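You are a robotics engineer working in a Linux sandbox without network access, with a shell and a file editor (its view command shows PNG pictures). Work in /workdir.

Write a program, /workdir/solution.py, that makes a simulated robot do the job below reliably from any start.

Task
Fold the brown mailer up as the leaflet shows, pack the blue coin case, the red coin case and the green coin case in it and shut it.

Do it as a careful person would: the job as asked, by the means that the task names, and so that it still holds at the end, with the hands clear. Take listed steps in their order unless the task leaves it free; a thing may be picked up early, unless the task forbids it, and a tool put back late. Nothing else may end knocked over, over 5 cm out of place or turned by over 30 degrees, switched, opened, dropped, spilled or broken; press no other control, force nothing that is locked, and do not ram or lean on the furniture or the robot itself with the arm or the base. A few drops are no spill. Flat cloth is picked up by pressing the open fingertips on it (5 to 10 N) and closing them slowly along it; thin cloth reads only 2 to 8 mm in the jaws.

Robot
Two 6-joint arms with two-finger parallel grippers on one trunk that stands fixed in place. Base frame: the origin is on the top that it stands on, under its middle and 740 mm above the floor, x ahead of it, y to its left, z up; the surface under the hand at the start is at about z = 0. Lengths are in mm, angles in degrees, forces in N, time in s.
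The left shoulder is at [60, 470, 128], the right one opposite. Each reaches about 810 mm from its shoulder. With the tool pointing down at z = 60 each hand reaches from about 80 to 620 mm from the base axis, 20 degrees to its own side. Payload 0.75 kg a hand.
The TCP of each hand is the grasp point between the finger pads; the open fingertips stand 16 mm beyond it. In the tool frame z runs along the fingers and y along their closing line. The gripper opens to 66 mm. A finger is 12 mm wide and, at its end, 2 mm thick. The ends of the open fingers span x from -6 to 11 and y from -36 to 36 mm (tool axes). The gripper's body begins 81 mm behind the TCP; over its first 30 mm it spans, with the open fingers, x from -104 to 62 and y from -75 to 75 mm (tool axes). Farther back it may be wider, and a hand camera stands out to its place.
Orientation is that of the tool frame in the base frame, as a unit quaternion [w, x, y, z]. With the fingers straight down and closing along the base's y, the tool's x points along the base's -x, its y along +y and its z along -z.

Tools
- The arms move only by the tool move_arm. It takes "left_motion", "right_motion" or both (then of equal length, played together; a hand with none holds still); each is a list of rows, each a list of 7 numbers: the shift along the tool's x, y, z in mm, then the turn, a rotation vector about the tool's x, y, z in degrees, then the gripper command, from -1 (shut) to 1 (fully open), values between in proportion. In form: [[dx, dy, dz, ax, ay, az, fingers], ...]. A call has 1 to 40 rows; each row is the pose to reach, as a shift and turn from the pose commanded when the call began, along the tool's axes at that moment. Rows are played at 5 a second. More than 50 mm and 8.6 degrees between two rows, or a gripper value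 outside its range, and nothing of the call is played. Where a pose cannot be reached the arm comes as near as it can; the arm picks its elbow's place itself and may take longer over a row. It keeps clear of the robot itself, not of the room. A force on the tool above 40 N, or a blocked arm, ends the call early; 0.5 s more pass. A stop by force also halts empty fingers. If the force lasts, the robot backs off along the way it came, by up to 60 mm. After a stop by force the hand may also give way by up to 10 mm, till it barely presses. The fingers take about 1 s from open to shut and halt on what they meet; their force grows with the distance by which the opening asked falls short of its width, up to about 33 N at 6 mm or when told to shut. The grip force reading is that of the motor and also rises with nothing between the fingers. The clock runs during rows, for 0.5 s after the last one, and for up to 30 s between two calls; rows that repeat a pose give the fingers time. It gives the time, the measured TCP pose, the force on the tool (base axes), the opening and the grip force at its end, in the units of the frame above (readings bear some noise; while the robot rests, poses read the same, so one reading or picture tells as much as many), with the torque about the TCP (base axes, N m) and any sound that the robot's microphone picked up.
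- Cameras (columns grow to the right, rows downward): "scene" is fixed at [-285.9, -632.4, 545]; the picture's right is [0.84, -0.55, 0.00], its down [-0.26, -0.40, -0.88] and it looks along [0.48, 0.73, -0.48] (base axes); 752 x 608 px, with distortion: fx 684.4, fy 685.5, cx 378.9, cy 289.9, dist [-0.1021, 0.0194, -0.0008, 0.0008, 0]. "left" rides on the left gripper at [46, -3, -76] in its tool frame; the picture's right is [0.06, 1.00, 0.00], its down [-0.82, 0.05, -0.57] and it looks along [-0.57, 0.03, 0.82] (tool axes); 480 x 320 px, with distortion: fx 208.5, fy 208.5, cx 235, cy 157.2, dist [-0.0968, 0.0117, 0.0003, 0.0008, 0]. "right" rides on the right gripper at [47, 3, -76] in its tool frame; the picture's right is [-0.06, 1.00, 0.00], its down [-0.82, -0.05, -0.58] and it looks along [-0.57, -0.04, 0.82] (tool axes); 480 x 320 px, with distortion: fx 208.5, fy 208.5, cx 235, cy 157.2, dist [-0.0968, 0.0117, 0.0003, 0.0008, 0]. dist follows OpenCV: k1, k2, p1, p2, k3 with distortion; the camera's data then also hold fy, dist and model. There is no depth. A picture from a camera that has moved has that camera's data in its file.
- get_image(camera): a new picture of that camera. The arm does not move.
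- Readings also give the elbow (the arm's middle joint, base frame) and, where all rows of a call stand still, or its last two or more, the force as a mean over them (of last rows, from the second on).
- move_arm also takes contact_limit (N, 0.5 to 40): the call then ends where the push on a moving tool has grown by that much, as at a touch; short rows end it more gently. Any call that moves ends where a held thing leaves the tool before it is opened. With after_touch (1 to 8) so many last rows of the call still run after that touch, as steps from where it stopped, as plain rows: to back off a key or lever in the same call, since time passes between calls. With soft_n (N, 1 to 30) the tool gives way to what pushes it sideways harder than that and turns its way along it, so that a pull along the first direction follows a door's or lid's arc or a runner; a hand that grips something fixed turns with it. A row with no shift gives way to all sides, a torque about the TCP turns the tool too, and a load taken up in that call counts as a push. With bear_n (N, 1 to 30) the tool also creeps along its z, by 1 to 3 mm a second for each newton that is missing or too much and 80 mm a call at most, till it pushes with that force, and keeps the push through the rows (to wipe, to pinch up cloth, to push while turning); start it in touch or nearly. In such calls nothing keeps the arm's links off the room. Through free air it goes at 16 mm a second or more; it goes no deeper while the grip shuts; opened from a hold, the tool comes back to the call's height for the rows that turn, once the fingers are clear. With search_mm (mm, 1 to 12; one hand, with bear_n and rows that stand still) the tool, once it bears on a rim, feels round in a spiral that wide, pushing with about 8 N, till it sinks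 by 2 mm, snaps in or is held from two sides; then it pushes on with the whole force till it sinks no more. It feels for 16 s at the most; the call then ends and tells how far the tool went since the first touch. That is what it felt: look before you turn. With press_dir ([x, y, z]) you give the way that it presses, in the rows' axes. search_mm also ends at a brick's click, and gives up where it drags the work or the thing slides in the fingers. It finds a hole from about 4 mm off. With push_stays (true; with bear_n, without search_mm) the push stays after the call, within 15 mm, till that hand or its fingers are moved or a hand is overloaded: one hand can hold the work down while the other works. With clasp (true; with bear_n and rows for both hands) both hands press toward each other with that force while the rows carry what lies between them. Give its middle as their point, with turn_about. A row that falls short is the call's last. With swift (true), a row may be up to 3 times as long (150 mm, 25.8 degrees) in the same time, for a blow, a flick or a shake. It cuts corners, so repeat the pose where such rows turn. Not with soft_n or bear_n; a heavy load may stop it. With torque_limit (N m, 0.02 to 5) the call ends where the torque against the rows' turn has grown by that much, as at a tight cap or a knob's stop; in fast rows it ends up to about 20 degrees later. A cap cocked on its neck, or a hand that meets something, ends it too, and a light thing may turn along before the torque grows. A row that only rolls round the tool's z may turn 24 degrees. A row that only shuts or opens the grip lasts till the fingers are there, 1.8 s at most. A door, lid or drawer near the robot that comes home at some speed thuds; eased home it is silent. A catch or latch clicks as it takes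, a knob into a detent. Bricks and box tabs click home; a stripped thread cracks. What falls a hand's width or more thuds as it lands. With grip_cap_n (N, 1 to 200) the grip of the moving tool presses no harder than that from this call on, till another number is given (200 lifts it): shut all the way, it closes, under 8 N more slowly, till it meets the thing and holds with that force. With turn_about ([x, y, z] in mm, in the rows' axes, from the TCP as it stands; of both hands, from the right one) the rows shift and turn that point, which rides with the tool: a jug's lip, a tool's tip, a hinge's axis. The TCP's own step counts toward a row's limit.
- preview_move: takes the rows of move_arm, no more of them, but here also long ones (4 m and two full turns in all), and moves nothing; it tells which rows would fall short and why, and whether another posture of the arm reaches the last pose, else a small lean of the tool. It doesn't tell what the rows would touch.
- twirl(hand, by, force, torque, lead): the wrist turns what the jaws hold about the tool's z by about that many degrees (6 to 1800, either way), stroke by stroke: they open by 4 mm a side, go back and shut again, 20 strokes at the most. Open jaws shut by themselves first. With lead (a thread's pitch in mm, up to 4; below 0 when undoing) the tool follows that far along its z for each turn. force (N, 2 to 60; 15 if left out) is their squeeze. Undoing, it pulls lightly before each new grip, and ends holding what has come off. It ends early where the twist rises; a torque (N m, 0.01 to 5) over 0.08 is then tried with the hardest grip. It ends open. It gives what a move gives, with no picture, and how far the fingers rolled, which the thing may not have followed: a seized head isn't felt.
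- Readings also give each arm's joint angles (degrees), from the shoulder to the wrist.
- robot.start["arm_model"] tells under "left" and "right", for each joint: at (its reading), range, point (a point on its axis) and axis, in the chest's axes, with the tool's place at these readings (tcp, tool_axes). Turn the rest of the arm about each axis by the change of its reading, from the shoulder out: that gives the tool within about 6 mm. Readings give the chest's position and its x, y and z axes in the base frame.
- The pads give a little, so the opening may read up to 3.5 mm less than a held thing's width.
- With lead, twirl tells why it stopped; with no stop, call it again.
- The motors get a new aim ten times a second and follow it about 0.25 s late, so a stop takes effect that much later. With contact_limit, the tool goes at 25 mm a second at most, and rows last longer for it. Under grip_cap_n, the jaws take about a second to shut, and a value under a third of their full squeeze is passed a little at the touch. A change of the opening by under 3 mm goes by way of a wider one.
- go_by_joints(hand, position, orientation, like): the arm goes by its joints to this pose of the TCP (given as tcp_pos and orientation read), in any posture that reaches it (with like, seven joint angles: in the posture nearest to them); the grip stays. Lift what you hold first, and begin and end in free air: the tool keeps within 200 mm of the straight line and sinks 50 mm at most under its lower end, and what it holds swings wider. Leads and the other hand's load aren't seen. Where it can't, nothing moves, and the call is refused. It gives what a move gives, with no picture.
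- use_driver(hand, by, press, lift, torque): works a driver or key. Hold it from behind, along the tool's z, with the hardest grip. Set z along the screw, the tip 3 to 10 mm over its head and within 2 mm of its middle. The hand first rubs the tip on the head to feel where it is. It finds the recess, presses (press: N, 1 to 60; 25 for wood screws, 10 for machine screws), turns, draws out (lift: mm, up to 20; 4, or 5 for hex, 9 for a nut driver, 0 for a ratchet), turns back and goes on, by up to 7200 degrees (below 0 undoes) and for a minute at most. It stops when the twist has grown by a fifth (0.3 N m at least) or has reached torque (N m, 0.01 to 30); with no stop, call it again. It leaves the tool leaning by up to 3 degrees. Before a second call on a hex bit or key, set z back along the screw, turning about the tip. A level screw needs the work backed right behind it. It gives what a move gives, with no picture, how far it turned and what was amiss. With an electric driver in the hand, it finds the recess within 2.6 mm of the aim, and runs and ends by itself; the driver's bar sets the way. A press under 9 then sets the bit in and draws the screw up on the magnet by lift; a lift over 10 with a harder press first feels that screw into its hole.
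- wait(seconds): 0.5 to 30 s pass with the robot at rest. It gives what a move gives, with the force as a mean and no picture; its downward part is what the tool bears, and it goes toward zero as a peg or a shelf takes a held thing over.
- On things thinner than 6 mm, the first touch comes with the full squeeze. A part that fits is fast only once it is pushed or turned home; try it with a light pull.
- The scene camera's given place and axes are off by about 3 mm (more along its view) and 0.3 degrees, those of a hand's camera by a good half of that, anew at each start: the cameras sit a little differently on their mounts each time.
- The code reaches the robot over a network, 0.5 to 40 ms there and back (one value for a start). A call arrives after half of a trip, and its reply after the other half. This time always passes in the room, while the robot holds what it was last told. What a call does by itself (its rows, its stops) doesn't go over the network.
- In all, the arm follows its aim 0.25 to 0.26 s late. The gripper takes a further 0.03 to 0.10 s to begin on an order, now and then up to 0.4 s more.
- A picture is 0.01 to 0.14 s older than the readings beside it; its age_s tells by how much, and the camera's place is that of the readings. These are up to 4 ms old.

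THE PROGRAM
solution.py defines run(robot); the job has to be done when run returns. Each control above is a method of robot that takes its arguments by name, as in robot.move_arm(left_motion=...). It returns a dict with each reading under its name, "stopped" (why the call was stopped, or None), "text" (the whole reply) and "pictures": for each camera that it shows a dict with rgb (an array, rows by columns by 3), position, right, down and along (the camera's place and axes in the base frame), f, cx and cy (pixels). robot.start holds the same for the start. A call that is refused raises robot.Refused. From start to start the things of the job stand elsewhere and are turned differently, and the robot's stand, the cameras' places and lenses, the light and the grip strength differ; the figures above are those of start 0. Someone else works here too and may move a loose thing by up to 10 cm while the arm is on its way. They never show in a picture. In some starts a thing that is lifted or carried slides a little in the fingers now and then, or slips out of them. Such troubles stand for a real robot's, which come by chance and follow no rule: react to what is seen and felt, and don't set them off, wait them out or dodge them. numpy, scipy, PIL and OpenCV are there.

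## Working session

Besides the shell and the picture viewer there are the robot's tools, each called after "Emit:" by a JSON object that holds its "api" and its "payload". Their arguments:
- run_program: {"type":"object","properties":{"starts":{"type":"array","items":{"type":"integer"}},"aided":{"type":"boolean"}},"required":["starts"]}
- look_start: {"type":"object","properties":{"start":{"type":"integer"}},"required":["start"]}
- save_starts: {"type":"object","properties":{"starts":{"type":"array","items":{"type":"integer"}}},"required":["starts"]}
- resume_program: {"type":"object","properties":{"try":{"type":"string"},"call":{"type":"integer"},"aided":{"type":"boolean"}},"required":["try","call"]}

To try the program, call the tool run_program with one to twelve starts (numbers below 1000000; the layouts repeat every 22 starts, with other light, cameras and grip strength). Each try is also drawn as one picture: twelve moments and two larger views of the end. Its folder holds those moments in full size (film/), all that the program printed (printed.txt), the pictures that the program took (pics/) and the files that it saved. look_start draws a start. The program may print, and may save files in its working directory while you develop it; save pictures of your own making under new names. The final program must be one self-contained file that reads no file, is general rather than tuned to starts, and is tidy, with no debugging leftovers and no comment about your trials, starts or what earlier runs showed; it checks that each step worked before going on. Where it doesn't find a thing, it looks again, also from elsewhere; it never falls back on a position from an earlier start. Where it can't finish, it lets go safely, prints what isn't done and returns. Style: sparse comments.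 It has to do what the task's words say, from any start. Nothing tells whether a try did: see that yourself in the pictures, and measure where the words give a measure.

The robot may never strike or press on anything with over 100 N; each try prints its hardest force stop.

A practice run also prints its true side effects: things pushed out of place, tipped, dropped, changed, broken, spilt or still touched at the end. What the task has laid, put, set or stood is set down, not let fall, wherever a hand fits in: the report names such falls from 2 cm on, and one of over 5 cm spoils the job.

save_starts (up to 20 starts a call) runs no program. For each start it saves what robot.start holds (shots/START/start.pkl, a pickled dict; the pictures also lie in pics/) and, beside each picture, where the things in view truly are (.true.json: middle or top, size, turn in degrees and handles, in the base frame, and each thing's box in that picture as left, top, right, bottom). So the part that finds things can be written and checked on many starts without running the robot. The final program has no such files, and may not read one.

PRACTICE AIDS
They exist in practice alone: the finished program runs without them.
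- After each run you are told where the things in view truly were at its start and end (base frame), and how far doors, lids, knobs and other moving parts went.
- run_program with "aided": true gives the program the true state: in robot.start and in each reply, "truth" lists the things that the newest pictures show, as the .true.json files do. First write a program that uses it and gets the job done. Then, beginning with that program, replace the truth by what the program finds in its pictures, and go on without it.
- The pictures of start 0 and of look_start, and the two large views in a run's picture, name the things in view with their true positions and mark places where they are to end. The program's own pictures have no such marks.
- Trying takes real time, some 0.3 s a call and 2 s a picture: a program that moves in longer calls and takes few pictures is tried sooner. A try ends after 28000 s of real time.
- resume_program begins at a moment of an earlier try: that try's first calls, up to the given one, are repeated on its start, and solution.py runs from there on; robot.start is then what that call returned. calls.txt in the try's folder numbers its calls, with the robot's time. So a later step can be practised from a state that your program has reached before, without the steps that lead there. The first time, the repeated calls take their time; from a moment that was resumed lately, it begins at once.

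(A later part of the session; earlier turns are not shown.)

Emit:
{"api": "run_program", "payload": {"starts": [0], "aided": true}}

```text
start 0: the program ran to its end; ended at 19 s after 24 calls; force stops 0; side effects: none; picture: runs/003_start0/film.png
truly, at the start (base frame, mm): brown mailer middle [119.0, 211.0, 2.0], turned -69.0 degrees; blue coin case middle [59.0, -206.0, 12.0], turned -114.0 degrees; brown mailer inside top [123.0, 212.0, 3.0], turned -69.0 degrees; red coin case middle [135.0, -245.0, 12.0], turned -122.0 degrees; green coin case middle [211.0, -283.0, 12.0], turned -111.0 degrees; red cloth middle [431.0, 130.0, 10.0], its own corners [[387.0, 323.0, 1.0], [374.0, -62.0, 1.0], [503.0, -63.0, 1.0], [478.0, 325.0, 2.0]], 41% lying open; brown mailer right lid wing middle [313.0, 176.0, 2.0], turned to -0.0 degrees (shut 90.0, open 0.0); brown mailer right back ear middle [238.0, 135.0, 2.0], turned to -0.0 degrees (shut 90.0, open 0.0); brown tray middle [460.0, -230.0, 15.0], turned -90.0 degrees; brown mailer right inner wall middle [187.0, 37.0, 2.0], turned to 0.0 degrees (shut 90.0, open 0.0); brown mailer right wall top middle [176.0, 67.0, 2.0], turned to 0.0 degrees (shut 90.0, open 0.0); brown mailer right outer wall middle [164.0, 97.0, 2.0], turned to -0.0 degrees (shut 90.0, open 0.0); brown mailer lid middle [275.0, 272.0, 2.0], turned to 0.3 degrees (shut 90.0, open 0.0); brown mailer tuck flap middle [349.0, 301.0, 3.0], turned to 0.0 degrees (shut 90.0, open 0.0); brown mailer back wall middle [198.0, 242.0, 2.0], turned to 0.1 degrees (shut 90.0, open 0.0); leaflet middle [628.0, 140.0, 133.0], turned -90.0 degrees
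truly, at the end (base frame, mm): brown mailer middle [119.0, 211.0, 2.0], turned -69.0 degrees; blue coin case middle [59.0, -206.0, 12.0], turned -114.0 degrees; brown mailer inside top [123.0, 212.0, 3.0], turned -69.0 degrees; red coin case middle [135.0, -245.0, 12.0], turned -122.0 degrees; green coin case middle [211.0, -283.0, 12.0], turned -111.0 degrees; brown mailer left lid wing middle [238.0, 368.0, 2.0], turned to -0.0 degrees (shut 90.0, open 0.0); brown mailer left back ear middle [155.0, 348.0, 2.0], turned to -0.0 degrees (shut 90.0, open 0.0); brown mailer lid middle [275.0, 272.0, 2.0], turned to 0.3 degrees (shut 90.0, open 0.0); brown mailer back wall middle [198.0, 242.0, 2.0], turned to 0.1 degrees (shut 90.0, open 0.0); brown mailer tuck flap middle [349.0, 301.0, 3.0], turned to 0.0 degrees (shut 90.0, open 0.0); white push cap middle [350.0, 413.0, 7.0], turned 90.0 degrees; brown mailer left outer wall middle [74.0, 325.0, 2.0], turned to -0.0 degrees (shut 90.0, open 0.0); brown mailer left wall top middle [62.0, 355.0, 2.0], turned to 0.0 degrees (shut 90.0, open 0.0); white push cap middle [350.0, 475.0, 7.0], turned 90.0 degrees; full nickel tube middle [415.0, 413.0, 42.0], turned 90.0 degrees; brown mailer right lid wing middle [313.0, 176.0, 2.0], turned to -0.0 degrees (shut 90.0, open 0.0)
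truly, parts that move: brown mailer right lid wing turns from 90 (shut) to 0 (open) degrees: -0 at the start, -0 to -0 on the way, -0 at the end; brown mailer right back ear turns from 90 (shut) to 0 (open) degrees: -0 at the start, -0 to -0 on the way, -0 at the end; brown mailer right inner wall turns from 90 (shut) to 0 (open) degrees: 0 at the start, 0 to 0 on the way, 0 at the end; brown mailer right wall top turns from 90 (shut) to 0 (open) degrees: 0 at the start, 0 to 0 on the way, 0 at the end; brown mailer right outer wall turns from 90 (shut) to 0 (open) degrees: -0 at the start, -0 to -0 on the way, -0 at the end; brown mailer lid turns from 90 (shut) to 0 (open) degrees: 0.3 at the start, 0.3 to 0.3 on the way, 0.3 at the end; brown mailer tuck flap turns from 90 (shut) to 0 (open) degrees: 0 at the start, 0 to 0 on the way, 0 at the end; brown mailer back wall turns from 90 (shut) to 0 (open) degrees: 0.1 at the start, 0.1 to 0.1 on the way, 0.1 at the end
n
GO left [160, 280, 120]
t: 17.3
left_tcp_pos: [115.0, 326.4, 125.2]
left_orientation: [-0.255, 0.002, 0.967, -0.003]
left_ft_force: [4.0, -4.0, -1.4]
left_wrist_torque: [-0.13, -0.16, 0.1]
left_finger_gap: 66.0
left_grasp_force: 0.0
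left_joint angles: [42.9, -22.9, 0.0, 138.2, 19.9, 87.2, 37.5]
left_elbow: [16.6, 512.4, 429.0]
right_tcp_pos: [353.7, -223.6, 236.5]
right_orientation: [-0.003, -0.001, 1.0, -0.004]
right_ft_force: [-0.2, -0.6, 0.3]
right_wrist_torque: [0.04, 0.01, -0.02]
right_finger_gap: 66.2
right_grasp_force: 0.0
right_joint angles: [40.1, 5.0, 0.0, 82.2, -0.2, 93.4, 39.9]
right_elbow: [126.0, -412.6, 420.5]
left joints allow a turn about the tool's z of: [210.0, -130.0]
chest position: [0.0, 0.1, 128.1]
chest axes: [[1.0, 0.0, 0.0], [0.0, 1.0, 0.0], [0.0, 0.0, 1.0]]
dict_keys(['stopped', 'text', 't', 'left_tcp_pos', 'left_orientation', 'left_ft_force', 'left_wrist_torque', 'left_finger_gap', 'left_grasp_force', 'left_joint angles', 'left_elbow', 'right_tcp_pos', 'right_orientation', 'right_ft_force', 'right_wrist_torque', 'right_finger_gap', 'right_grasp_force', 'right_joint angles', 'right_elbow', "left joints allow a turn about the tool's z of", 'chest position', 'chest axes', 'truth', 'pictures']) []
taken
GO left [280, 280, 120]
t: 18.9
left_tcp_pos: [226.5, 330.7, 127.0]
left_orientation: [-0.253, 0.003, 0.967, -0.006]
left_ft_force: [-4.8, 1.4, -1.4]
left_wrist_torque: [-0.13, -0.13, 0.11]
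left_finger_gap: 66.0
left_grasp_force: 0.2
left_joint angles: [27.4, -5.9, 0.0, 121.9, 13.6, 90.3, 23.9]
left_elbow: [83.5, 459.9, 438.3]
right_tcp_pos: [353.7, -223.6, 236.5]
right_orientation: [-0.003, -0.001, 1.0, -0.004]
right_ft_force: [0.3, -0.3, 0.3]
right_wrist_torque: [0.0, 0.01, -0.01]
right_finger_gap: 66.2
right_grasp_force: 0.1
right_joint angles: [40.1, 5.0, 0.0, 82.2, -0.2, 93.4, 39.9]
right_elbow: [126.0, -412.6, 420.5]
left joints allow a turn about the tool's z of: [190.0, -150.0]
chest position: [0.0, 0.1, 128.1]
chest axes: [[1.0, 0.0, 0.0], [0.0, 1.0, 0.0], [0.0, 0.0, 1.0]]
dict_keys(['stopped', 'text', 't', 'left_tcp_pos', 'left_orientation', 'left_ft_force', 'left_wrist_torque', 'left_finger_gap', 'left_grasp_force', 'left_joint angles', 'left_elbow', 'right_tcp_pos', 'right_orientation', 'right_ft_force', 'right_wrist_torque', 'right_finger_gap', 'right_grasp_force', 'right_joint angles', 'right_elbow', "left joints allow a turn about the tool's z of", 'chest position', 'chest axes', 'truth', 'pictures']) []
taken
taken
```

```bash
cd /workdir; ls runs/003_start0 runs/003_start0/pics; cat runs/003_start0/calls.txt; grep -v "^right\|^chest\|dict_keys" runs/003_start0/printed.txt | head -150
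```

```text
runs/003_start0:
calls.txt
film
film.png
pics
printed.txt
solution.py

runs/003_start0/pics:
000_left.json
000_left.png
000_right.json
000_right.png
000_scene.json
000_scene.png
002_left.json
002_left.png
004_left.json
004_left.png
006_left.json
006_left.png
009_left.json
009_left.png
011_left.json
011_left.png
013_left.json
013_left.png
015_left.json
015_left.png
019_left.json
019_left.png
021_left.json
021_left.png
024_left.json
024_left.png
026_left.json
026_left.png
027_scene.json
027_scene.png
1 1.1 s move_arm
2 1.2 s get_image
3 2.7 s move_arm
4 2.7 s get_image
5 3.9 s move_arm
6 3.9 s get_image
7 5.7 s move_arm
8 5.7 s get_image
9 6.8 s move_arm
10 6.8 s get_image
11 8.5 s move_arm
12 8.6 s get_image
13 9.7 s move_arm
14 9.7 s get_image
15 11.6 s move_arm
16 13.8 s move_arm
17 13.9 s get_image
18 15.6 s move_arm
19 15.6 s get_image
20 17.3 s move_arm
21 17.3 s get_image
22 18.9 s move_arm
23 18.9 s get_image
24 18.9 s get_image
['Refused', '__class__', '__delattr__', '__dict__', '__dir__', '__doc__', '__eq__', '__firstlineno__', '__format__', '__ge__', '__getattr__', '__getattribute__', '__getstate__', '__gt__', '__hash__', '__init__', '__init_subclass__', '__le__', '__lt__', '__module__', '__ne__', '__new__', '__reduce__', '__reduce_ex__', '__repr__', '__setattr__', '__sizeof__', '__static_attributes__', '__str__', '__subclasshook__', '__weakref__', '_answer', '_n', 'start']
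GO left [380, 140, 250]
t: 1.1
left_tcp_pos: [379.3, 137.8, 241.1]
left_orientation: [0.164, 0.003, 0.986, 0.007]
left_ft_force: [5.6, -7.2, 3.2]
left_wrist_torque: [0.1, 0.12, 0.02]
left_finger_gap: 66.0
left_grasp_force: 0.0
left_joint angles: [52.8, 12.2, 0.0, 73.8, -15.5, 83.2, 52.8]
left_elbow: [131.5, 374.1, 408.9]
left joints allow a turn about the tool's z of: [220.0, -120.0]
taken
GO left [510, 10, 230]
t: 2.7
left_tcp_pos: [459.4, 60.8, 238.5]
left_orientation: [0.172, 0.004, 0.985, -0.001]
left_ft_force: [-5.2, 5.0, -2.6]
left_wrist_torque: [-0.15, -0.1, -0.03]
left_finger_gap: 66.0
left_grasp_force: 0.0
left_joint angles: [50.9, 46.5, 0.0, 16.8, -15.5, 103.4, 45.1]
left_elbow: [221.2, 269.4, 293.0]
left hand out of reach, approached as far as the arm can: row 5 (row 5: the arm is stretched; short by 20.0 mm and 0.0 degrees)
left joints allow a turn about the tool's z of: [220.0, -130.0]
taken
GO left [480, 10, 150]
t: 3.9
left_tcp_pos: [432.7, 59.1, 141.0]
left_orientation: [0.163, 0.003, 0.987, 0.013]
left_ft_force: [9.0, -10.7, 0.7]
left_wrist_torque: [0.07, 0.13, 0.04]
left_finger_gap: 66.0
left_grasp_force: 0.0
left_joint angles: [53.4, 34.3, 0.0, 58.1, -16.1, 77.9, 55.1]
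left_elbow: [187.7, 297.5, 344.5]
left joints allow a turn about the tool's z of: [230.0, -120.0]
taken
GO left [510, 140, 230]
t: 5.7
left_tcp_pos: [460.8, 185.7, 225.9]
left_orientation: [0.167, 0.002, 0.986, 0.004]
left_ft_force: [8.0, -6.4, 2.7]
left_wrist_torque: [-0.08, -0.16, -0.01]
left_finger_gap: 66.0
left_grasp_force: 0.0
left_joint angles: [40.4, 16.2, 0.0, 70.9, -12.9, 78.6, 41.1]
left_elbow: [167.7, 381.5, 400.8]
left joints allow a turn about the tool's z of: [210.0, -130.0]
taken
GO left [480, 140, 150]
t: 6.8
left_tcp_pos: [429.0, 190.5, 148.5]
left_orientation: [0.162, 0.001, 0.987, 0.006]
left_ft_force: [7.0, -6.0, -0.2]
left_wrist_torque: [0.07, 0.15, 0.07]
left_finger_gap: 66.0
left_grasp_force: 0.0
left_joint angles: [42.7, 12.7, 0.0, 90.8, -14.6, 63.8, 47.6]
left_elbow: [149.1, 387.9, 409.2]
left joints allow a turn about the tool's z of: [220.0, -120.0]
taken
GO left [510, 270, 230]
t: 8.5
left_tcp_pos: [459.4, 319.7, 226.3]
left_orientation: [0.16, 0.002, 0.987, 0.001]
left_ft_force: [0.5, -0.7, -3.9]
left_wrist_torque: [-0.04, -0.18, -0.05]
left_finger_gap: 66.0
left_grasp_force: 0.0
left_joint angles: [24.2, 1.8, 0.0, 90.2, -8.0, 71.3, 25.3]
left_elbow: [118.5, 443.2, 426.6]
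left joints allow a turn about the tool's z of: [200.0, -150.0]
taken
GO left [480, 270, 150]
t: 9.7
left_tcp_pos: [429.5, 323.0, 151.2]
left_orientation: [0.162, 0.0, 0.987, 0.0]
left_ft_force: [7.9, -2.5, 0.7]
left_wrist_torque: [0.01, 0.13, 0.01]
left_finger_gap: 66.0
left_grasp_force: 0.1
left_joint angles: [25.7, -1.4, 0.0, 108.6, -9.6, 56.2, 29.8]
left_elbow: [105.6, 450.1, 427.7]
left joints allow a turn about the tool's z of: [200.0, -140.0]
taken
GO left [380, 140, 250]
t: 11.6
left_tcp_pos: [325.5, 194.6, 261.9]
left_orientation: [0.006, 0.002, 1.0, -0.005]
left_ft_force: [-4.5, 5.1, -4.1]
left_wrist_torque: [-0.06, -0.16, -0.01]
left_finger_gap: 66.0
left_grasp_force: 0.0
left_joint angles: [46.1, 4.3, 0.0, 78.2, -0.1, 96.6, 45.8]
left_elbow: [117.8, 409.2, 423.9]
left joints allow a turn about the tool's z of: [220.0, -120.0]
GO left [160, 210, 260]
t: 13.8
left_tcp_pos: [112.4, 259.3, 264.7]
left_orientation: [-0.252, -0.001, 0.968, 0.001]
left_ft_force: [3.4, -4.3, 2.7]
left_wrist_torque: [-0.12, -0.15, 0.09]
left_finger_gap: 66.0
left_grasp_force: 0.1
left_joint angles: [54.6, -19.0, 0.0, 107.4, 24.7, 107.8, 58.9]
left_elbow: [37.4, 503.7, 432.3]
left joints allow a turn about the tool's z of: [230.0, -110.0]
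taken
GO left [160, 110, 120]
t: 15.6
left_tcp_pos: [112.6, 166.3, 129.9]
left_orientation: [-0.252, 0.001, 0.968, 0.0]
left_ft_force: [-1.7, 5.3, 0.0]
left_wrist_torque: [0.14, 0.04, -0.08]
left_finger_gap: 66.0
left_grasp_force: 0.1
left_joint angles: [63.7, 1.1, 0.0, 113.1, 26.3, 80.8, 55.9]
left_elbow: [89.6, 412.0, 425.6]
left joints allow a turn about the tool's z of: [230.0, -120.0]
taken
GO left [160, 280, 120]
t: 17.3
left_tcp_pos: [115.0, 326.4, 125.2]
left_orientation: [-0.255, 0.002, 0.967, -0.003]
left_ft_force: [4.0, -4.0, -1.4]
left_wrist_torque: [-0.13, -0.16, 0.1]
left_finger_gap: 66.0
left_grasp_force: 0.0
left_joint angles: [42.9, -22.9, 0.0, 138.2, 19.9, 87.2, 37.5]
left_elbow: [16.6, 512.4, 429.0]
left joints allow a turn about the tool's z of: [210.0, -130.0]
taken
GO left [280, 280, 120]
t: 18.9
left_tcp_pos: [226.5, 330.7, 127.0]
left_orientation: [-0.253, 0.003, 0.967, -0.006]
left_ft_force: [-4.8, 1.4, -1.4]
left_wrist_torque: [-0.13, -0.13, 0.11]
left_finger_gap: 66.0
left_grasp_force: 0.2
left_joint angles: [27.4, -5.9, 0.0, 121.9, 13.6, 90.3, 23.9]
left_elbow: [83.5, 459.9, 438.3]
left joints allow a turn about the tool's z of: [190.0, -150.0]
taken
taken
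```

View /workdir/runs/003_start0/film.png

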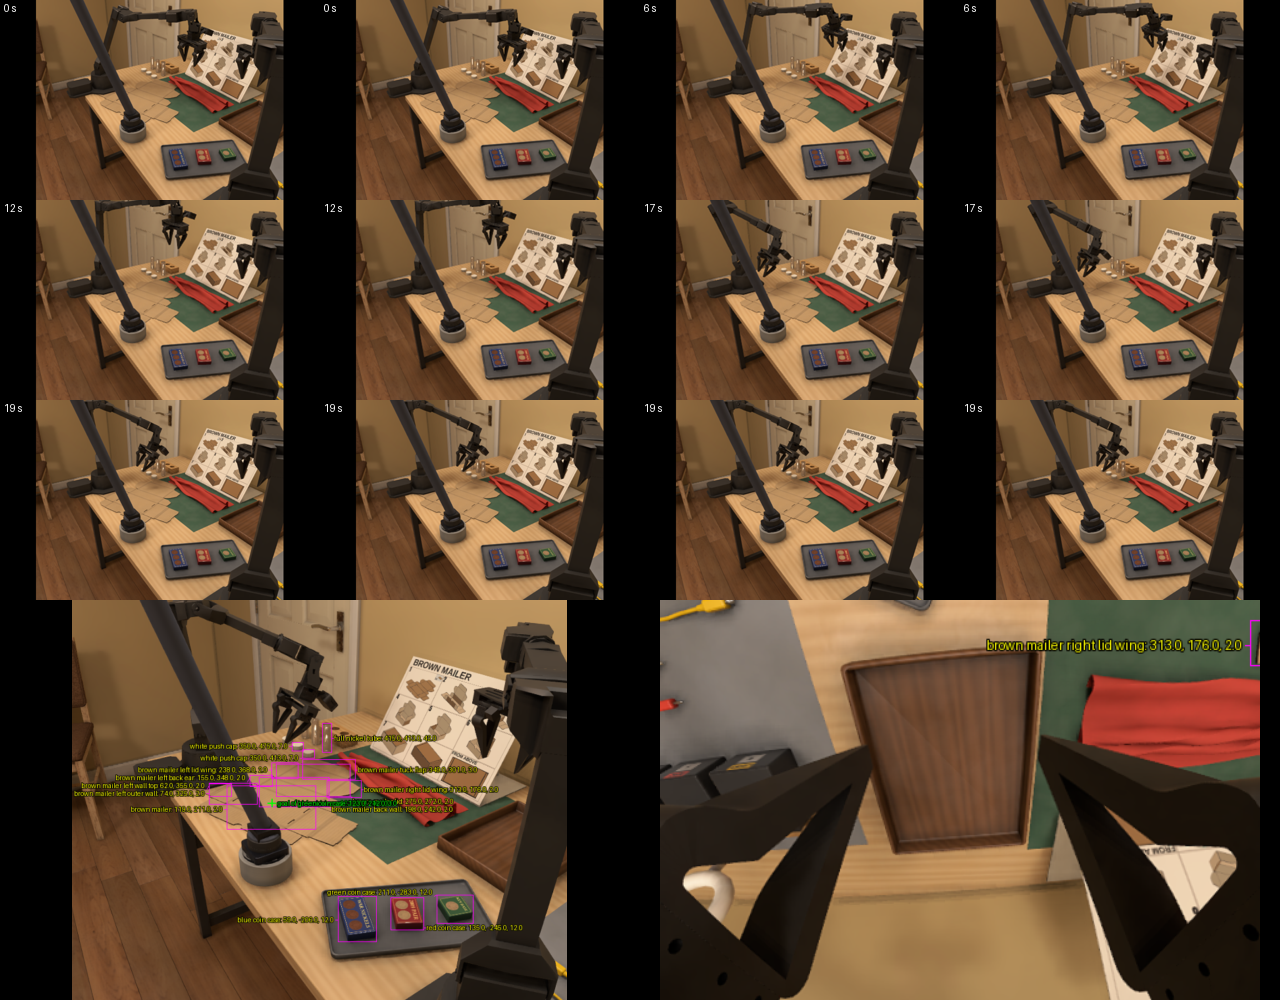

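```bash
cd /workdir; cat > mont.py <<'EOF'
import sys
from PIL import Image, ImageDraw
# mont.py out cols scale rot files...
out,cols,sc,rot=sys.argv[1],int(sys.argv[2]),float(sys.argv[3]),int(sys.argv[4])
fs=sys.argv[5:]
ims=[]
for f in fs:
    im=Image.open(f).convert('RGB')
    if rot and 'scene' not in f: im=im.rotate(rot,expand=True)
    im=im.resize((int(im.width*sc),int(im.height*sc)),Image.LANCZOS)
    ImageDraw.Draw(im).text((3,3),f.split('/')[-1],fill=(0,255,255))
    ims.append(im)
w=max(i.width for i in ims);h=max(i.height for i in ims)
W=Image.new('RGB',(w*cols,h*((len(ims)+cols-1)//cols)))
for k,i in enumerate(ims): W.paste(i,((k%cols)*w,(k//cols)*h))
W.save(out)
EOF
P=runs/003_start0/pics; python3 mont.py v/a.png 2 1.6 180 $P/004_left.png $P/006_left.png $P/009_left.png $P/011_left.png $P/013_left.png $P/015_left.png;  python3 mont.py v/b.png 2 1.6 180 $P/019_left.png $P/021_left.png $P/024_left.png $P/026_left.png
```

```text
(no output)
```

View /workdir/v/a.png

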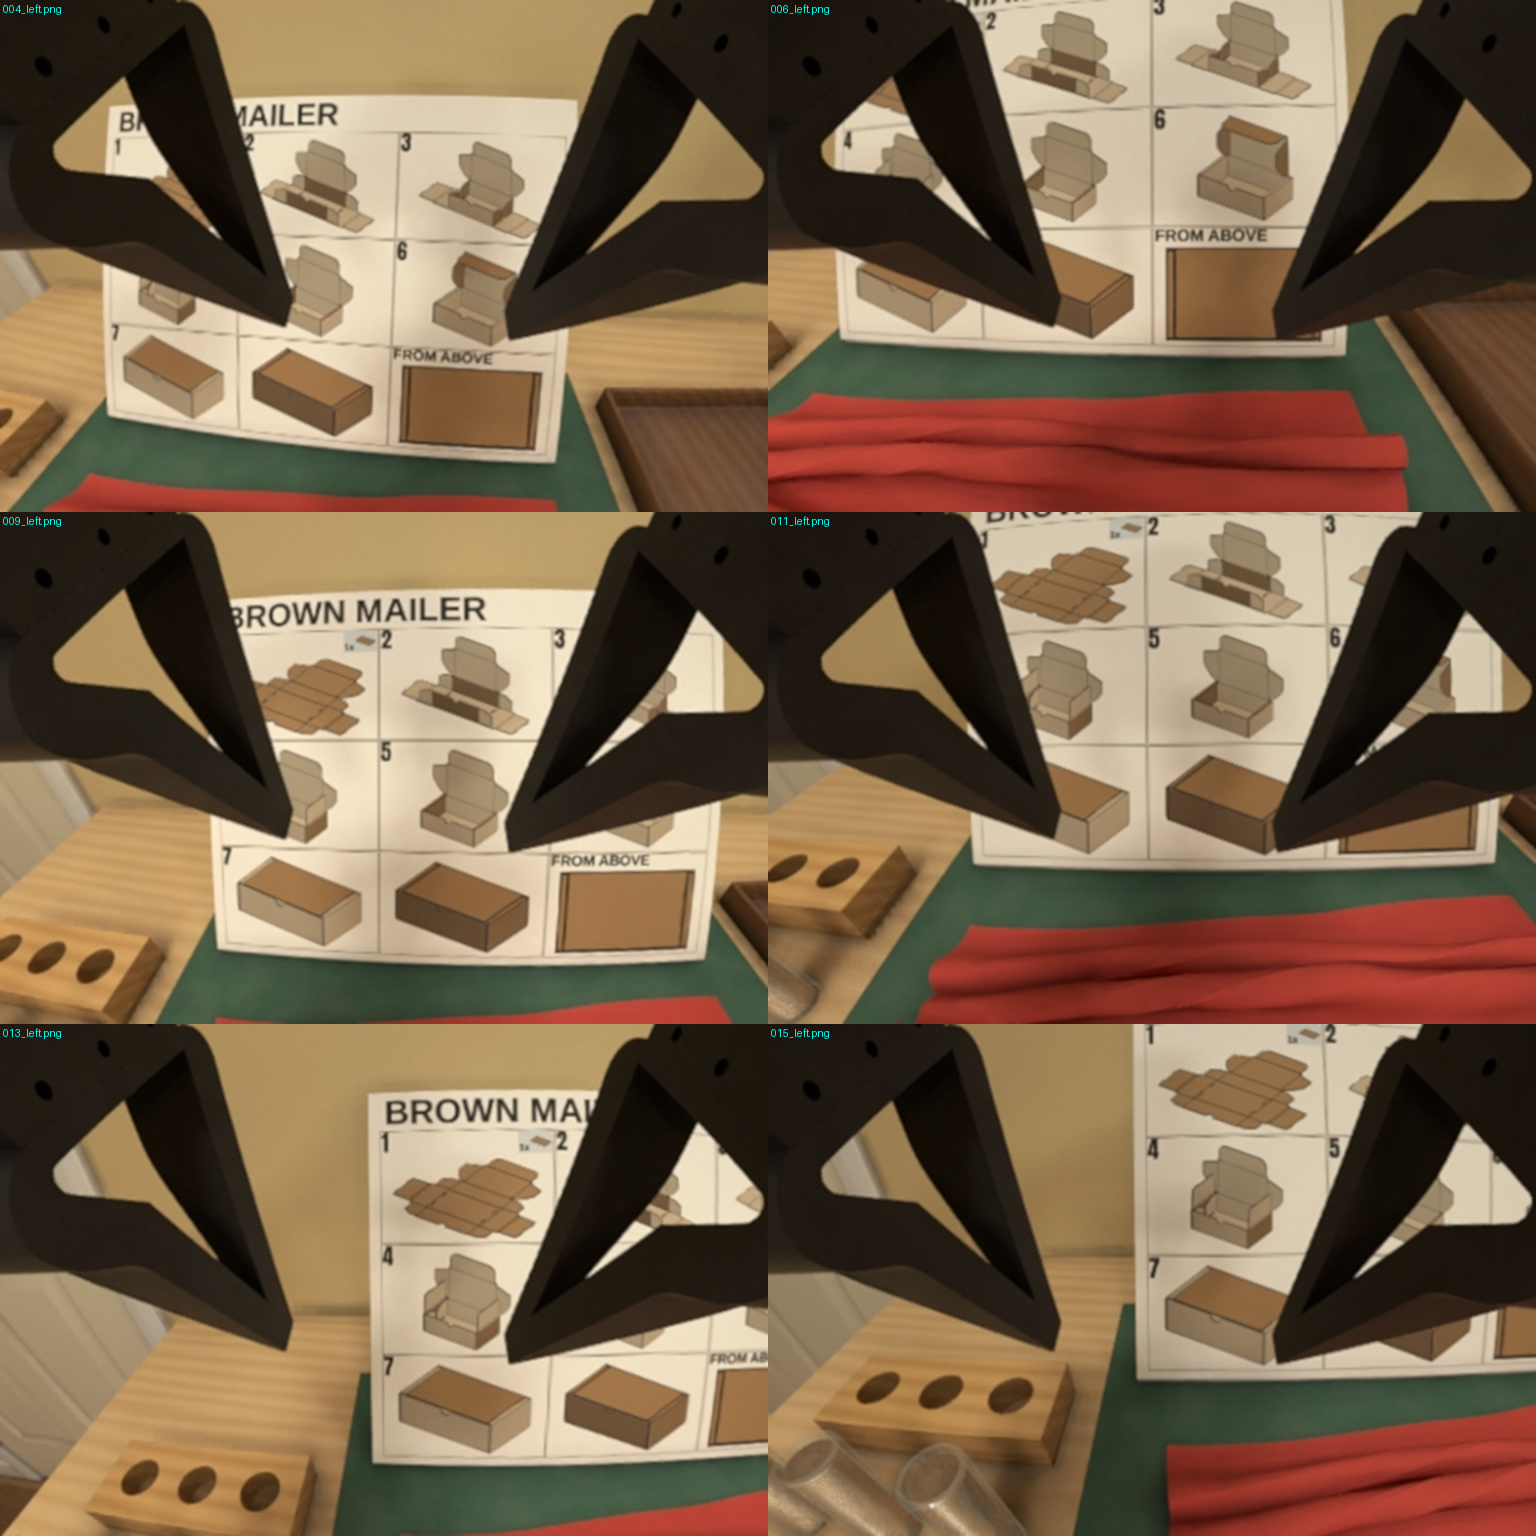

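View /workdir/v/b.png

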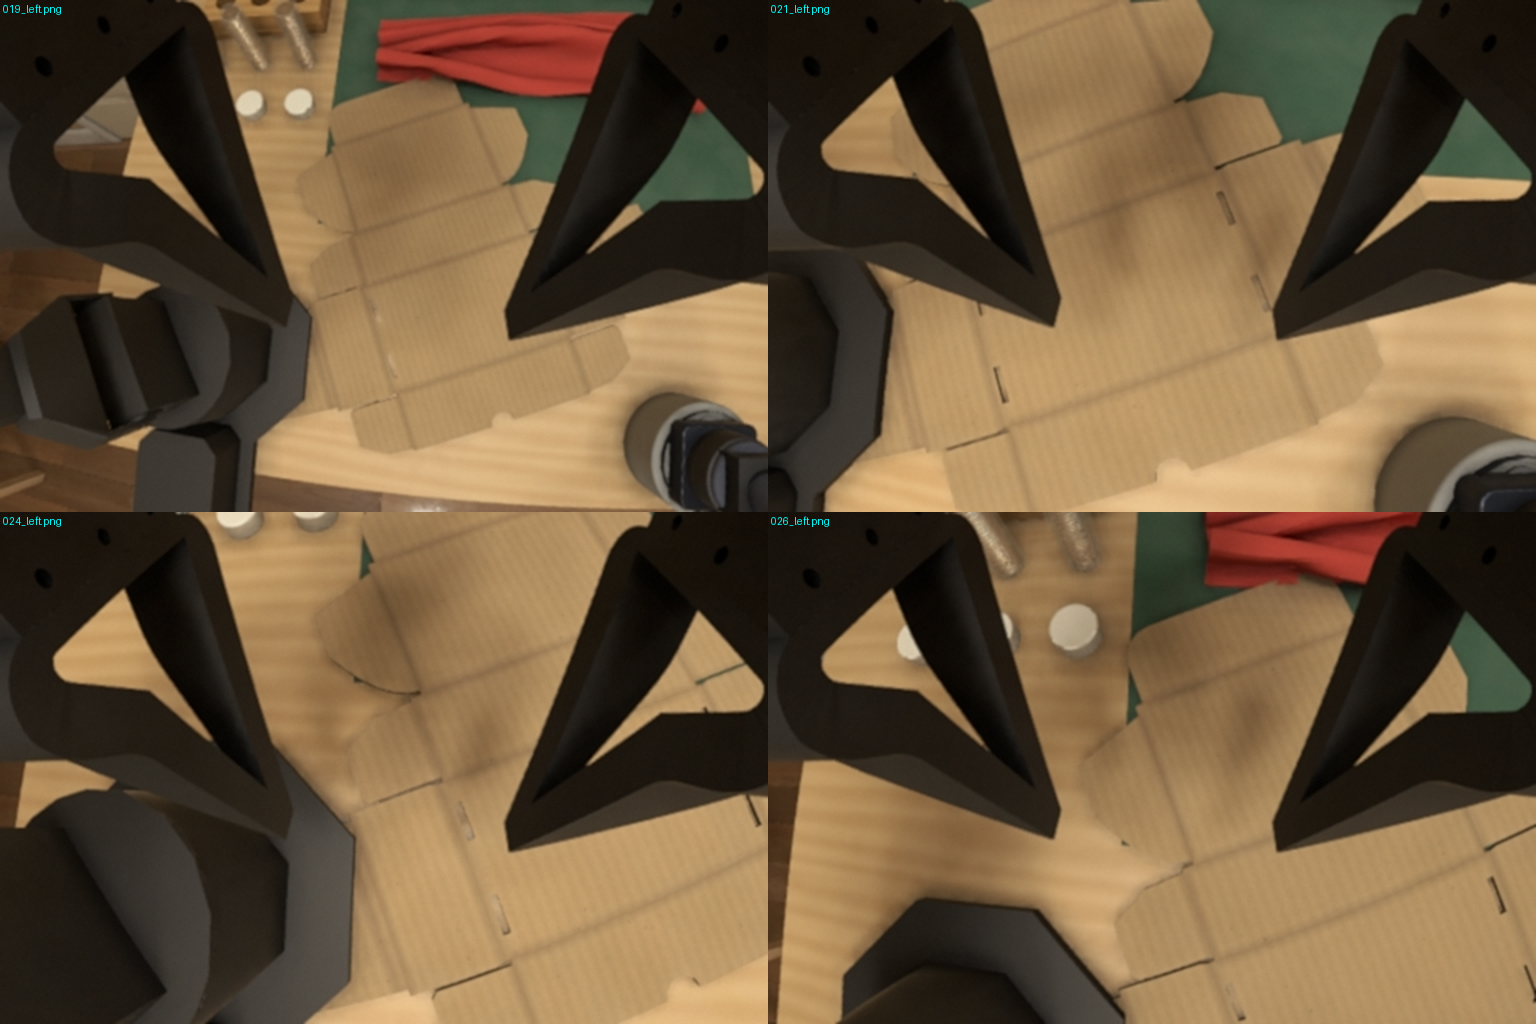

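```bash
cd /workdir; pip list 2>/dev/null | head -40; which gcc g++ cc clang; cat > geo1.py <<'EOF'
import json,numpy as np,collections
acc=collections.defaultdict(list)
for s in range(20):
    T={}
    for c in ['scene','left','right']:
        for t in json.load(open(f'shots/{s}/pics/000_{c}.true.json'))['things']: T[t['name']]=t
    m=T['brown mailer']; c=np.array(m['centre'][:2]); yaw=np.radians(m['yaw']+90)
    if 'brown mailer tuck flap' in T:
        d=np.array(T['brown mailer tuck flap']['handles'][0][:2])-c; yaw=np.arctan2(d[1],d[0])
    R=np.array([[np.cos(yaw),np.sin(yaw)],[-np.sin(yaw),np.cos(yaw)]])
    for n,t in T.items():
        if n.startswith('brown mailer '):
            for k in ('centre','pivot','top'):
                if k in t: acc[n,k].append([*(R@(np.array(t[k][:2])-c)),t[k][2]])
            if 'handles' in t: acc[n,'h'].append([*(R@(np.array(t['handles'][0][:2])-c)),t['handles'][0][2]])
            if 'now' in t: acc[n,'now'].append([t['now'],0,0])
        elif 'case' not in n and n!='brown mailer':
            acc[n,'world'].append(t.get('centre'))
    if 'grey goods tray' in T: print(s,T['grey goods tray'])
for k in sorted(acc): print(k,len(acc[k]),np.mean(acc[k],0).round(1),np.std(acc[k],0).round(1))
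EOF
python3 geo1.py
```

```text
2 {'name': 'grey goods tray', 'centre': [145.0, -145.0, 6.0], 'size': [150.0, 270.0, 12.0], 'yaw': -85.0, 'tilt': 0, 'foot_top_z': [0.0, 12.0], 'box': [40, -27, 199, 69]}
4 {'name': 'grey goods tray', 'centre': [171.0, -151.0, 6.0], 'size': [150.0, 270.0, 12.0], 'yaw': -163.0, 'tilt': 0, 'foot_top_z': [0.0, 12.0], 'box': [54, -25, 152, 18]}
5 {'name': 'grey goods tray', 'centre': [153.0, -144.0, 6.0], 'size': [150.0, 270.0, 12.0], 'yaw': -88.0, 'tilt': 0, 'foot_top_z': [0.0, 12.0], 'box': [39, -27, 182, 28]}
6 {'name': 'grey goods tray', 'centre': [148.0, -186.0, 6.0], 'size': [150.0, 270.0, 12.0], 'yaw': -92.0, 'tilt': 0, 'foot_top_z': [0.0, 12.0], 'box': [131, -28, 266, 49]}
7 {'name': 'grey goods tray', 'centre': [137.0, -232.0, 6.0], 'size': [150.0, 270.0, 12.0], 'yaw': 115.0, 'tilt': 0, 'foot_top_z': [0.0, 12.0], 'box': [226, -28, 320, 16]}
8 {'name': 'grey goods tray', 'centre': [148.0, -191.0, 6.0], 'size': [150.0, 270.0, 12.0], 'yaw': -179.0, 'tilt': 0, 'foot_top_z': [0.0, 12.0], 'box': [134, -24, 344, 15]}
9 {'name': 'grey goods tray', 'centre': [144.0, -153.0, 6.0], 'size': [150.0, 270.0, 12.0], 'yaw': -91.0, 'tilt': 0, 'foot_top_z': [0.0, 12.0], 'box': [97, -28, 242, 11]}
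10 {'name': 'grey goods tray', 'centre': [215.0, -161.0, 6.0], 'size': [150.0, 270.0, 12.0], 'yaw': 4.0, 'tilt': 0, 'foot_top_z': [0.0, 12.0], 'box': [42, -26, 302, 56]}
11 {'name': 'grey goods tray', 'centre': [129.0, -225.0, 6.0], 'size': [150.0, 270.0, 12.0], 'yaw': 129.0, 'tilt': 0, 'foot_top_z': [0.0, 12.0], 'box': [176, -27, 290, 29]}
15 {'name': 'grey goods tray', 'centre': [142.0, -244.0, 6.0], 'size': [150.0, 270.0, 12.0], 'yaw': -101.0, 'tilt': 0, 'foot_top_z': [0.0, 12.0], 'box': [138, -28, 257, 49]}
16 {'name': 'grey goods tray', 'centre': [166.0, -235.0, 6.0], 'size': [150.0, 270.0, 12.0], 'yaw': 21.0, 'tilt': 0, 'foot_top_z': [0.0, 12.0], 'box': [139, -28, 212, 2]}
18 {'name': 'grey goods tray', 'centre': [183.0, -141.0, 6.0], 'size': [150.0, 270.0, 12.0], 'yaw': -156.0, 'tilt': 0, 'foot_top_z': [0.0, 12.0], 'box': [-6, -22, 122, 46]}
('brown mailer back wall', 'centre') 14 [84.7  0.   2. ] [0.4 0.3 0. ]
('brown mailer back wall', 'now') 14 [0. 0. 0.] [0.1 0.  0. ]
('brown mailer back wall', 'pivot') 14 [55.5 -0.1  2. ] [0.4 0.4 0. ]
('brown mailer inside', 'top') 14 [ 3.9 -0.   3. ] [0.4 0.3 0. ]
('brown mailer left back ear', 'centre') 7 [ 83.2 114.3   2. ] [0.4 0.3 0. ]
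('brown mailer left back ear', 'h') 7 [ 79.3 133.2   2. ] [0.4 0.3 0. ]
('brown mailer left back ear', 'now') 7 [0. 0. 0.] [0. 0. 0.]
('brown mailer left back ear', 'pivot') 7 [85.1 89.6  2. ] [0.2 0.3 0. ]
('brown mailer left lid wing', 'centre') 12 [168.1 103.3   2. ] [0.4 0.3 0. ]
('brown mailer left lid wing', 'h') 12 [179.6 123.1   2. ] [0.5 0.3 0. ]
('brown mailer left lid wing', 'now') 12 [0. 0. 0.] [0. 0. 0.]
('brown mailer left lid wing', 'pivot') 12 [165.7  82.    2. ] [0.4 0.3 0. ]
('brown mailer left outer wall', 'centre') 1 [  0.2 122.2   2. ] [0. 0. 0.]
('brown mailer left outer wall', 'now') 1 [0. 0. 0.] [0. 0. 0.]
('brown mailer left outer wall', 'pivot') 1 [-0.2 93.4  2. ] [0. 0. 0.]
('brown mailer lid', 'centre') 19 [1.675e+02 1.000e-01 2.000e+00] [0.3 0.3 0. ]
('brown mailer lid', 'now') 19 [0.1 0.  0. ] [0.2 0.  0. ]
('brown mailer lid', 'pivot') 19 [113.4   0.    2. ] [0.4 0.2 0. ]
('brown mailer right back ear', 'centre') 17 [  83.2 -114.3    2. ] [0.4 0.4 0. ]
('brown mailer right back ear', 'h') 17 [  79.4 -133.4    2. ] [0.5 0.3 0. ]
('brown mailer right back ear', 'now') 17 [0. 0. 0.] [0. 0. 0.]
('brown mailer right back ear', 'pivot') 17 [ 85.4 -89.9   2. ] [0.4 0.3 0. ]
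('brown mailer right inner wall', 'centre') 10 [ 1.000e-01 -1.864e+02  2.000e+00] [0.7 0.5 0. ]
('brown mailer right inner wall', 'h') 10 [   0.3 -207.3    2. ] [0.6 0.4 0. ]
('brown mailer right inner wall', 'now') 10 [0. 0. 0.] [0. 0. 0.]
('brown mailer right inner wall', 'pivot') 10 [ 1.000e-01 -1.582e+02  2.000e+00] [0.6 0.4 0. ]
('brown mailer right lid wing', 'centre') 18 [ 168.3 -103.2    2. ] [0.5 0.3 0. ]
('brown mailer right lid wing', 'h') 18 [ 179.6 -123.     2. ] [0.4 0.4 0. ]
('brown mailer right lid wing', 'now') 18 [0. 0. 0.] [0. 0. 0.]
('brown mailer right lid wing', 'pivot') 18 [165.8 -82.    2. ] [0.3 0.4 0. ]
('brown mailer right outer wall', 'centre') 11 [   0.3 -122.5    2. ] [0.5 0.4 0. ]
('brown mailer right outer wall', 'now') 11 [0. 0. 0.] [0.1 0.  0. ]
('brown mailer right outer wall', 'pivot') 11 [  0.1 -93.5   2. ] [0.3 0.3 0. ]
('brown mailer right wall top', 'centre') 10 [ 1.000e-01 -1.551e+02  2.000e+00] [0.6 0.4 0. ]
('brown mailer right wall top', 'now') 10 [0. 0. 0.] [0. 0. 0.]
('brown mailer right wall top', 'pivot') 10 [   0.4 -151.1    2. ] [0.5 0.3 0. ]
('brown mailer tuck flap', 'centre') 20 [2.467e+02 1.000e-01 2.300e+00] [0.3 0.4 0.5]
('brown mailer tuck flap', 'h') 20 [264.1  -0.    2.3] [0.4 0.  0.5]
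('brown mailer tuck flap', 'now') 20 [0. 0. 0.] [0.1 0.  0. ]
('brown mailer tuck flap', 'pivot') 20 [2.211e+02 1.000e-01 2.300e+00] [0.4 0.4 0.5]
('brown tray', 'world') 17 [ 460.  -203.5   15. ] [ 0.  38.8  0. ]
('full nickel tube', 'world') 6 [415.  539.5  42. ] [ 0. 53.  0.]
('grey goods tray', 'world') 12 [ 156.8 -184.     6. ] [22.8 38.5  0. ]
('leaflet', 'world') 10 [619.6 143.9 133. ] [ 6.8 20.   0. ]
('microphone', 'world') 1 [ 465. -480.   96.] [0. 0. 0.]
('oak tube rack', 'world') 1 [490. 575.  18.] [0. 0. 0.]
('red cloth', 'world') 19 [431.8 156.4  10. ] [ 0.5 44.   0. ]
('red plug', 'world') 1 [ 290. -479.    6.] [0. 0. 0.]
('ring light', 'world') 3 [ 465.  -396.7  126. ] [ 0.  23.6  0. ]
('white push cap', 'world') 4 [350.  506.2   7. ] [ 0.  43.6  0. ]
('yellow lead', 'world') 1 [ 225. -482.    3.] [0. 0. 0.]
('yellow plug', 'world') 5 [ 238.8 -396.     6. ] [18.4 37.4  0. ]which: no gcc in (/usr/local/sbin:/usr/local/bin:/usr/sbin:/usr/bin:/sbin:/bin)
which: no g++ in (/usr/local/sbin:/usr/local/bin:/usr/sbin:/usr/bin:/sbin:/bin)
which: no cc in (/usr/local/sbin:/usr/local/bin:/usr/sbin:/usr/bin:/sbin:/bin)
which: no clang in (/usr/local/sbin:/usr/local/bin:/usr/sbin:/usr/bin:/sbin:/bin)
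```

```bash
cd /workdir; python3 -c "
from PIL import Image
W=Image.new('RGB',(1880,1216))
for i in range(8,20):
    k=i-8
    W.paste(Image.open(f'shots/{i}/pics/000_scene.png').resize((470,380),Image.LANCZOS),((k%4)*470,(k//4)*380))
W.crop((0,0,1880,1140)).save('v/a.png')
"
mkdir -p src; cat > src/kin.py <<'EOF'
import numpy as np
from scipy.spatial.transform import Rotation as Rot

def rot(axis, deg):
    axis = np.asarray(axis, float)
    return Rot.from_rotvec(axis / np.linalg.norm(axis) * np.radians(deg)).as_matrix()
def rx(d):
    c, s = np.cos(np.radians(d)), np.sin(np.radians(d))
    return np.array([[1, 0, 0], [0, c, -s], [0, s, c]])
def ry(d):
    c, s = np.cos(np.radians(d)), np.sin(np.radians(d))
    return np.array([[c, 0, s], [0, 1, 0], [-s, 0, c]])
def rz(d):
    c, s = np.cos(np.radians(d)), np.sin(np.radians(d))
    return np.array([[c, -s, 0], [s, c, 0], [0, 0, 1]])
def q2R(q): return Rot.from_quat([q[1], q[2], q[3], q[0]]).as_matrix()
def R2q(R):
    q = Rot.from_matrix(R).as_quat()
    return [float(q[3]), float(q[0]), float(q[1]), float(q[2])]
def rvec(R): return Rot.from_matrix(R).as_rotvec(degrees=True)
def vec2R(v): return Rot.from_rotvec(v, degrees=True).as_matrix()
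DOWN = np.diag([-1., 1, -1])
EOF
cat > src/e1.py <<'EOF'
import pickle
def run(robot):
    s=robot.start; log=[]
    cmd={}
    def strip(r): return {k:v for k,v in r.items() if k not in('text',)}
    def gj(h,p,R):
        r=robot.go_by_joints(hand=h,position=[float(x) for x in p],orientation=R2q(R))
        cmd[h]=(np.array(p,float),R); log.append(('gj',h,cmd[h],strip(r))); return r
    def go(h,p,R,g=1):
        p0,R0=cmd[h]
        d=R0.T@(np.array(p,float)-p0); rv=rvec(R0.T@R)
        n=int(max(np.linalg.norm(d)/30,np.linalg.norm(rv)/8))+1
        rows=[[*(d*k/n),*(rv*k/n),g] for k in range(1,n+1)]
        r=robot.move_arm(**{h+'_motion':[[float(x) for x in row] for row in rows]})
        cmd[h]=(np.array(p,float),R); log.append(('go',h,cmd[h],strip(r)))
        if 'reach' in r['text'] or r['stopped']:
            print('SHORT',h,p,r['stopped']); gj(h,np.array(r[h+'_tcp_pos']),q2R(r[h+'_orientation']))
        return r
    def pic(c):
        r=robot.get_image(camera=c); log.append(('pic',c,dict(cmd),strip(r))); return r
    rng=np.random.default_rng(1)
    log.append(('start',None,None,strip(s)))
    r=gj('right',[300,-250,250],DOWN); print(r['text'])
    gj('left',[200,200,220],DOWN)
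    for p in ([150,150,220],[120,80,110],[120,220,110],[250,90,110],[250,240,110],[330,170,110],[200,0,110],[120,290,110]):
        go('left',p,ry(25)@DOWN); pic('left')
    for k in range(16):
        p=[rng.uniform(120,260),rng.uniform(80,250),rng.uniform(60,200)]
        go('left',p,rz(rng.uniform(-100,30))@rx(rng.uniform(-25,10))@ry(rng.uniform(-10,35))@DOWN,g=[1,-1][k%2]); pic('left')
    go('left',[250,350,250],DOWN)
    for k in range(16):
        p=[rng.uniform(120,260),rng.uniform(-20,90),rng.uniform(80,200)]
        go('right',p,rx(rng.uniform(10,35))@rz(rng.uniform(0,120))@DOWN,g=[1,-1][k%2]); pic('right')
    go('right',[250,-100,200],DOWN)
    for k in range(30):
        go('right',cmd['right'][0]+rng.normal(0,3,3),DOWN)
    for k in range(10):
        go('right',cmd['right'][0]+[0,1,0],DOWN)
    for k in range(10):
        go('right',cmd['right'][0]+[0,-2,0],DOWN)
    r=robot.wait(seconds=3); log.append(('wait','right',cmd['right'],strip(r)))
    pickle.dump(log,open('log.pkl','wb'))
EOF
cat src/kin.py src/e1.py > solution.py
```

```text
(no output)
```

Emit:
{"api": "run_program", "payload": {"starts": [7], "aided": true}}

```text
start 7: the program ran to its end; ended at 122 s after 135 calls; force stops 0; side effects: none; picture: runs/004_start7/film.png
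truly, at the start (base frame, mm): brown mailer middle [127.0, 150.0, 2.0], turned -85.0 degrees; blue coin case middle [214.0, -195.0, 12.0], turned 118.0 degrees; brown mailer inside top [131.0, 151.0, 3.0], turned -85.0 degrees; red coin case middle [137.0, -232.0, 12.0], turned 110.0 degrees; green coin case middle [60.0, -268.0, 12.0], turned 121.0 degrees; brown mailer right lid wing middle [305.0, 63.0, 2.0], turned to -0.0 degrees (shut 90.0, open 0.0); brown mailer right back ear middle [221.0, 44.0, 2.0], turned to -0.0 degrees (shut 90.0, open 0.0); brown tray middle [460.0, -230.0, 15.0], turned -90.0 degrees; brown mailer right wall top middle [142.0, -4.0, 2.0], turned to -0.0 degrees (shut 90.0, open 0.0); brown mailer right outer wall middle [139.0, 28.0, 2.0], turned to 0.0 degrees (shut 90.0, open 0.0); brown mailer right inner wall middle [145.0, -35.0, 2.0], turned to -0.0 degrees (shut 90.0, open 0.0); brown mailer lid middle [294.0, 166.0, 2.0], turned to 0.4 degrees (shut 90.0, open 0.0); brown mailer back wall middle [212.0, 158.0, 2.0], turned to 0.2 degrees (shut 90.0, open 0.0); red cloth middle [432.0, 130.0, 10.0], its own corners [[385.0, 322.0, 1.0], [374.0, -63.0, 1.0], [503.0, -63.0, 1.0], [478.0, 325.0, 2.0]], 41% lying open; brown mailer tuck flap middle [373.0, 173.0, 3.0], turned to 0.1 degrees (shut 90.0, open 0.0); grey goods tray middle [137.0, -232.0, 6.0], turned 115.0 degrees
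truly, at the end (base frame, mm): brown mailer middle [127.0, 150.0, 2.0], turned -85.0 degrees; blue coin case middle [214.0, -195.0, 12.0], turned 118.0 degrees; brown mailer inside top [131.0, 151.0, 3.0], turned -85.0 degrees; red coin case middle [137.0, -232.0, 12.0], turned 110.0 degrees; green coin case middle [60.0, -268.0, 12.0], turned 121.0 degrees; brown mailer right inner wall middle [145.0, -35.0, 2.0], turned to -0.0 degrees (shut 90.0, open 0.0); brown mailer right wall top middle [142.0, -4.0, 2.0], turned to -0.0 degrees (shut 90.0, open 0.0); grey goods tray middle [137.0, -232.0, 6.0], turned 115.0 degrees; brown mailer right back ear middle [221.0, 44.0, 2.0], turned to -0.0 degrees (shut 90.0, open 0.0); brown mailer right outer wall middle [139.0, 28.0, 2.0], turned to 0.0 degrees (shut 90.0, open 0.0); brown mailer right lid wing middle [305.0, 63.0, 2.0], turned to -0.0 degrees (shut 90.0, open 0.0); brown mailer left lid wing middle [285.0, 269.0, 2.0], turned to -0.0 degrees (shut 90.0, open 0.0); brown mailer left back ear middle [200.0, 272.0, 2.0], turned to -0.0 degrees (shut 90.0, open 0.0); white push cap middle [350.0, 412.0, 7.0], turned 90.0 degrees; full nickel tube middle [415.0, 412.0, 42.0], turned 90.0 degrees; brown mailer right front ear middle [55.0, 29.0, 2.0], turned to -0.0 degrees (shut 90.0, open 0.0)
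truly, parts that move: brown mailer right lid wing turns from 90 (shut) to 0 (open) degrees: -0 at the start, -0 to -0 on the way, -0 at the end; brown mailer right back ear turns from 90 (shut) to 0 (open) degrees: -0 at the start, -0 to -0 on the way, -0 at the end; brown mailer right wall top turns from 90 (shut) to 0 (open) degrees: -0 at the start, -0 to -0 on the way, -0 at the end; brown mailer right outer wall turns from 90 (shut) to 0 (open) degrees: 0 at the start, 0 to 0 on the way, 0 at the end; brown mailer right inner wall turns from 90 (shut) to 0 (open) degrees: -0 at the start, -0 to -0 on the way, -0 at the end; brown mailer lid turns from 90 (shut) to 0 (open) degrees: 0.4 at the start, 0.4 to 0.4 on the way, 0.4 at the end; brown mailer back wall turns from 90 (shut) to 0 (open) degrees: 0.2 at the start, 0.2 to 0.2 on the way, 0.2 at the end; brown mailer tuck flap turns from 90 (shut) to 0 (open) degrees: 0.1 at the start, 0.1 to 0.1 on the way, 0.1 at the end
t: 0.9
left_tcp_pos: [290.1, 9.9, 205.5]
left_orientation: [-0.002, 0.001, 1.0, 0.006]
left_ft_force: [3.9, -8.3, 4.8]
left_wrist_torque: [0.13, 0.05, -0.04]
left_finger_gap: 66.2
left_grasp_force: 0.0
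left_joint angles: [63.4, 36.4, 0.0, 40.0, 0.0, 104.5, 63.3]
left_elbow: [158.9, 269.8, 330.0]
right_tcp_pos: [302.4, -249.7, 234.5]
right_orientation: [-0.016, -0.001, 1.0, -0.014]
right_ft_force: [0.5, -0.4, -4.5]
right_wrist_torque: [0.11, -0.11, 0.0]
right_finger_gap: 65.9
right_grasp_force: 0.1
right_joint angles: [42.2, -4.4, 0.0, 94.0, 0.1, 92.9, 42.1]
right_elbow: [88.3, -446.7, 431.3]
chest position: [-0.1, -0.0, 128.0]
chest axes: [[1.0, 0.0, 0.0], [0.0, 1.0, 0.0], [0.0, 0.0, 1.0]]
```

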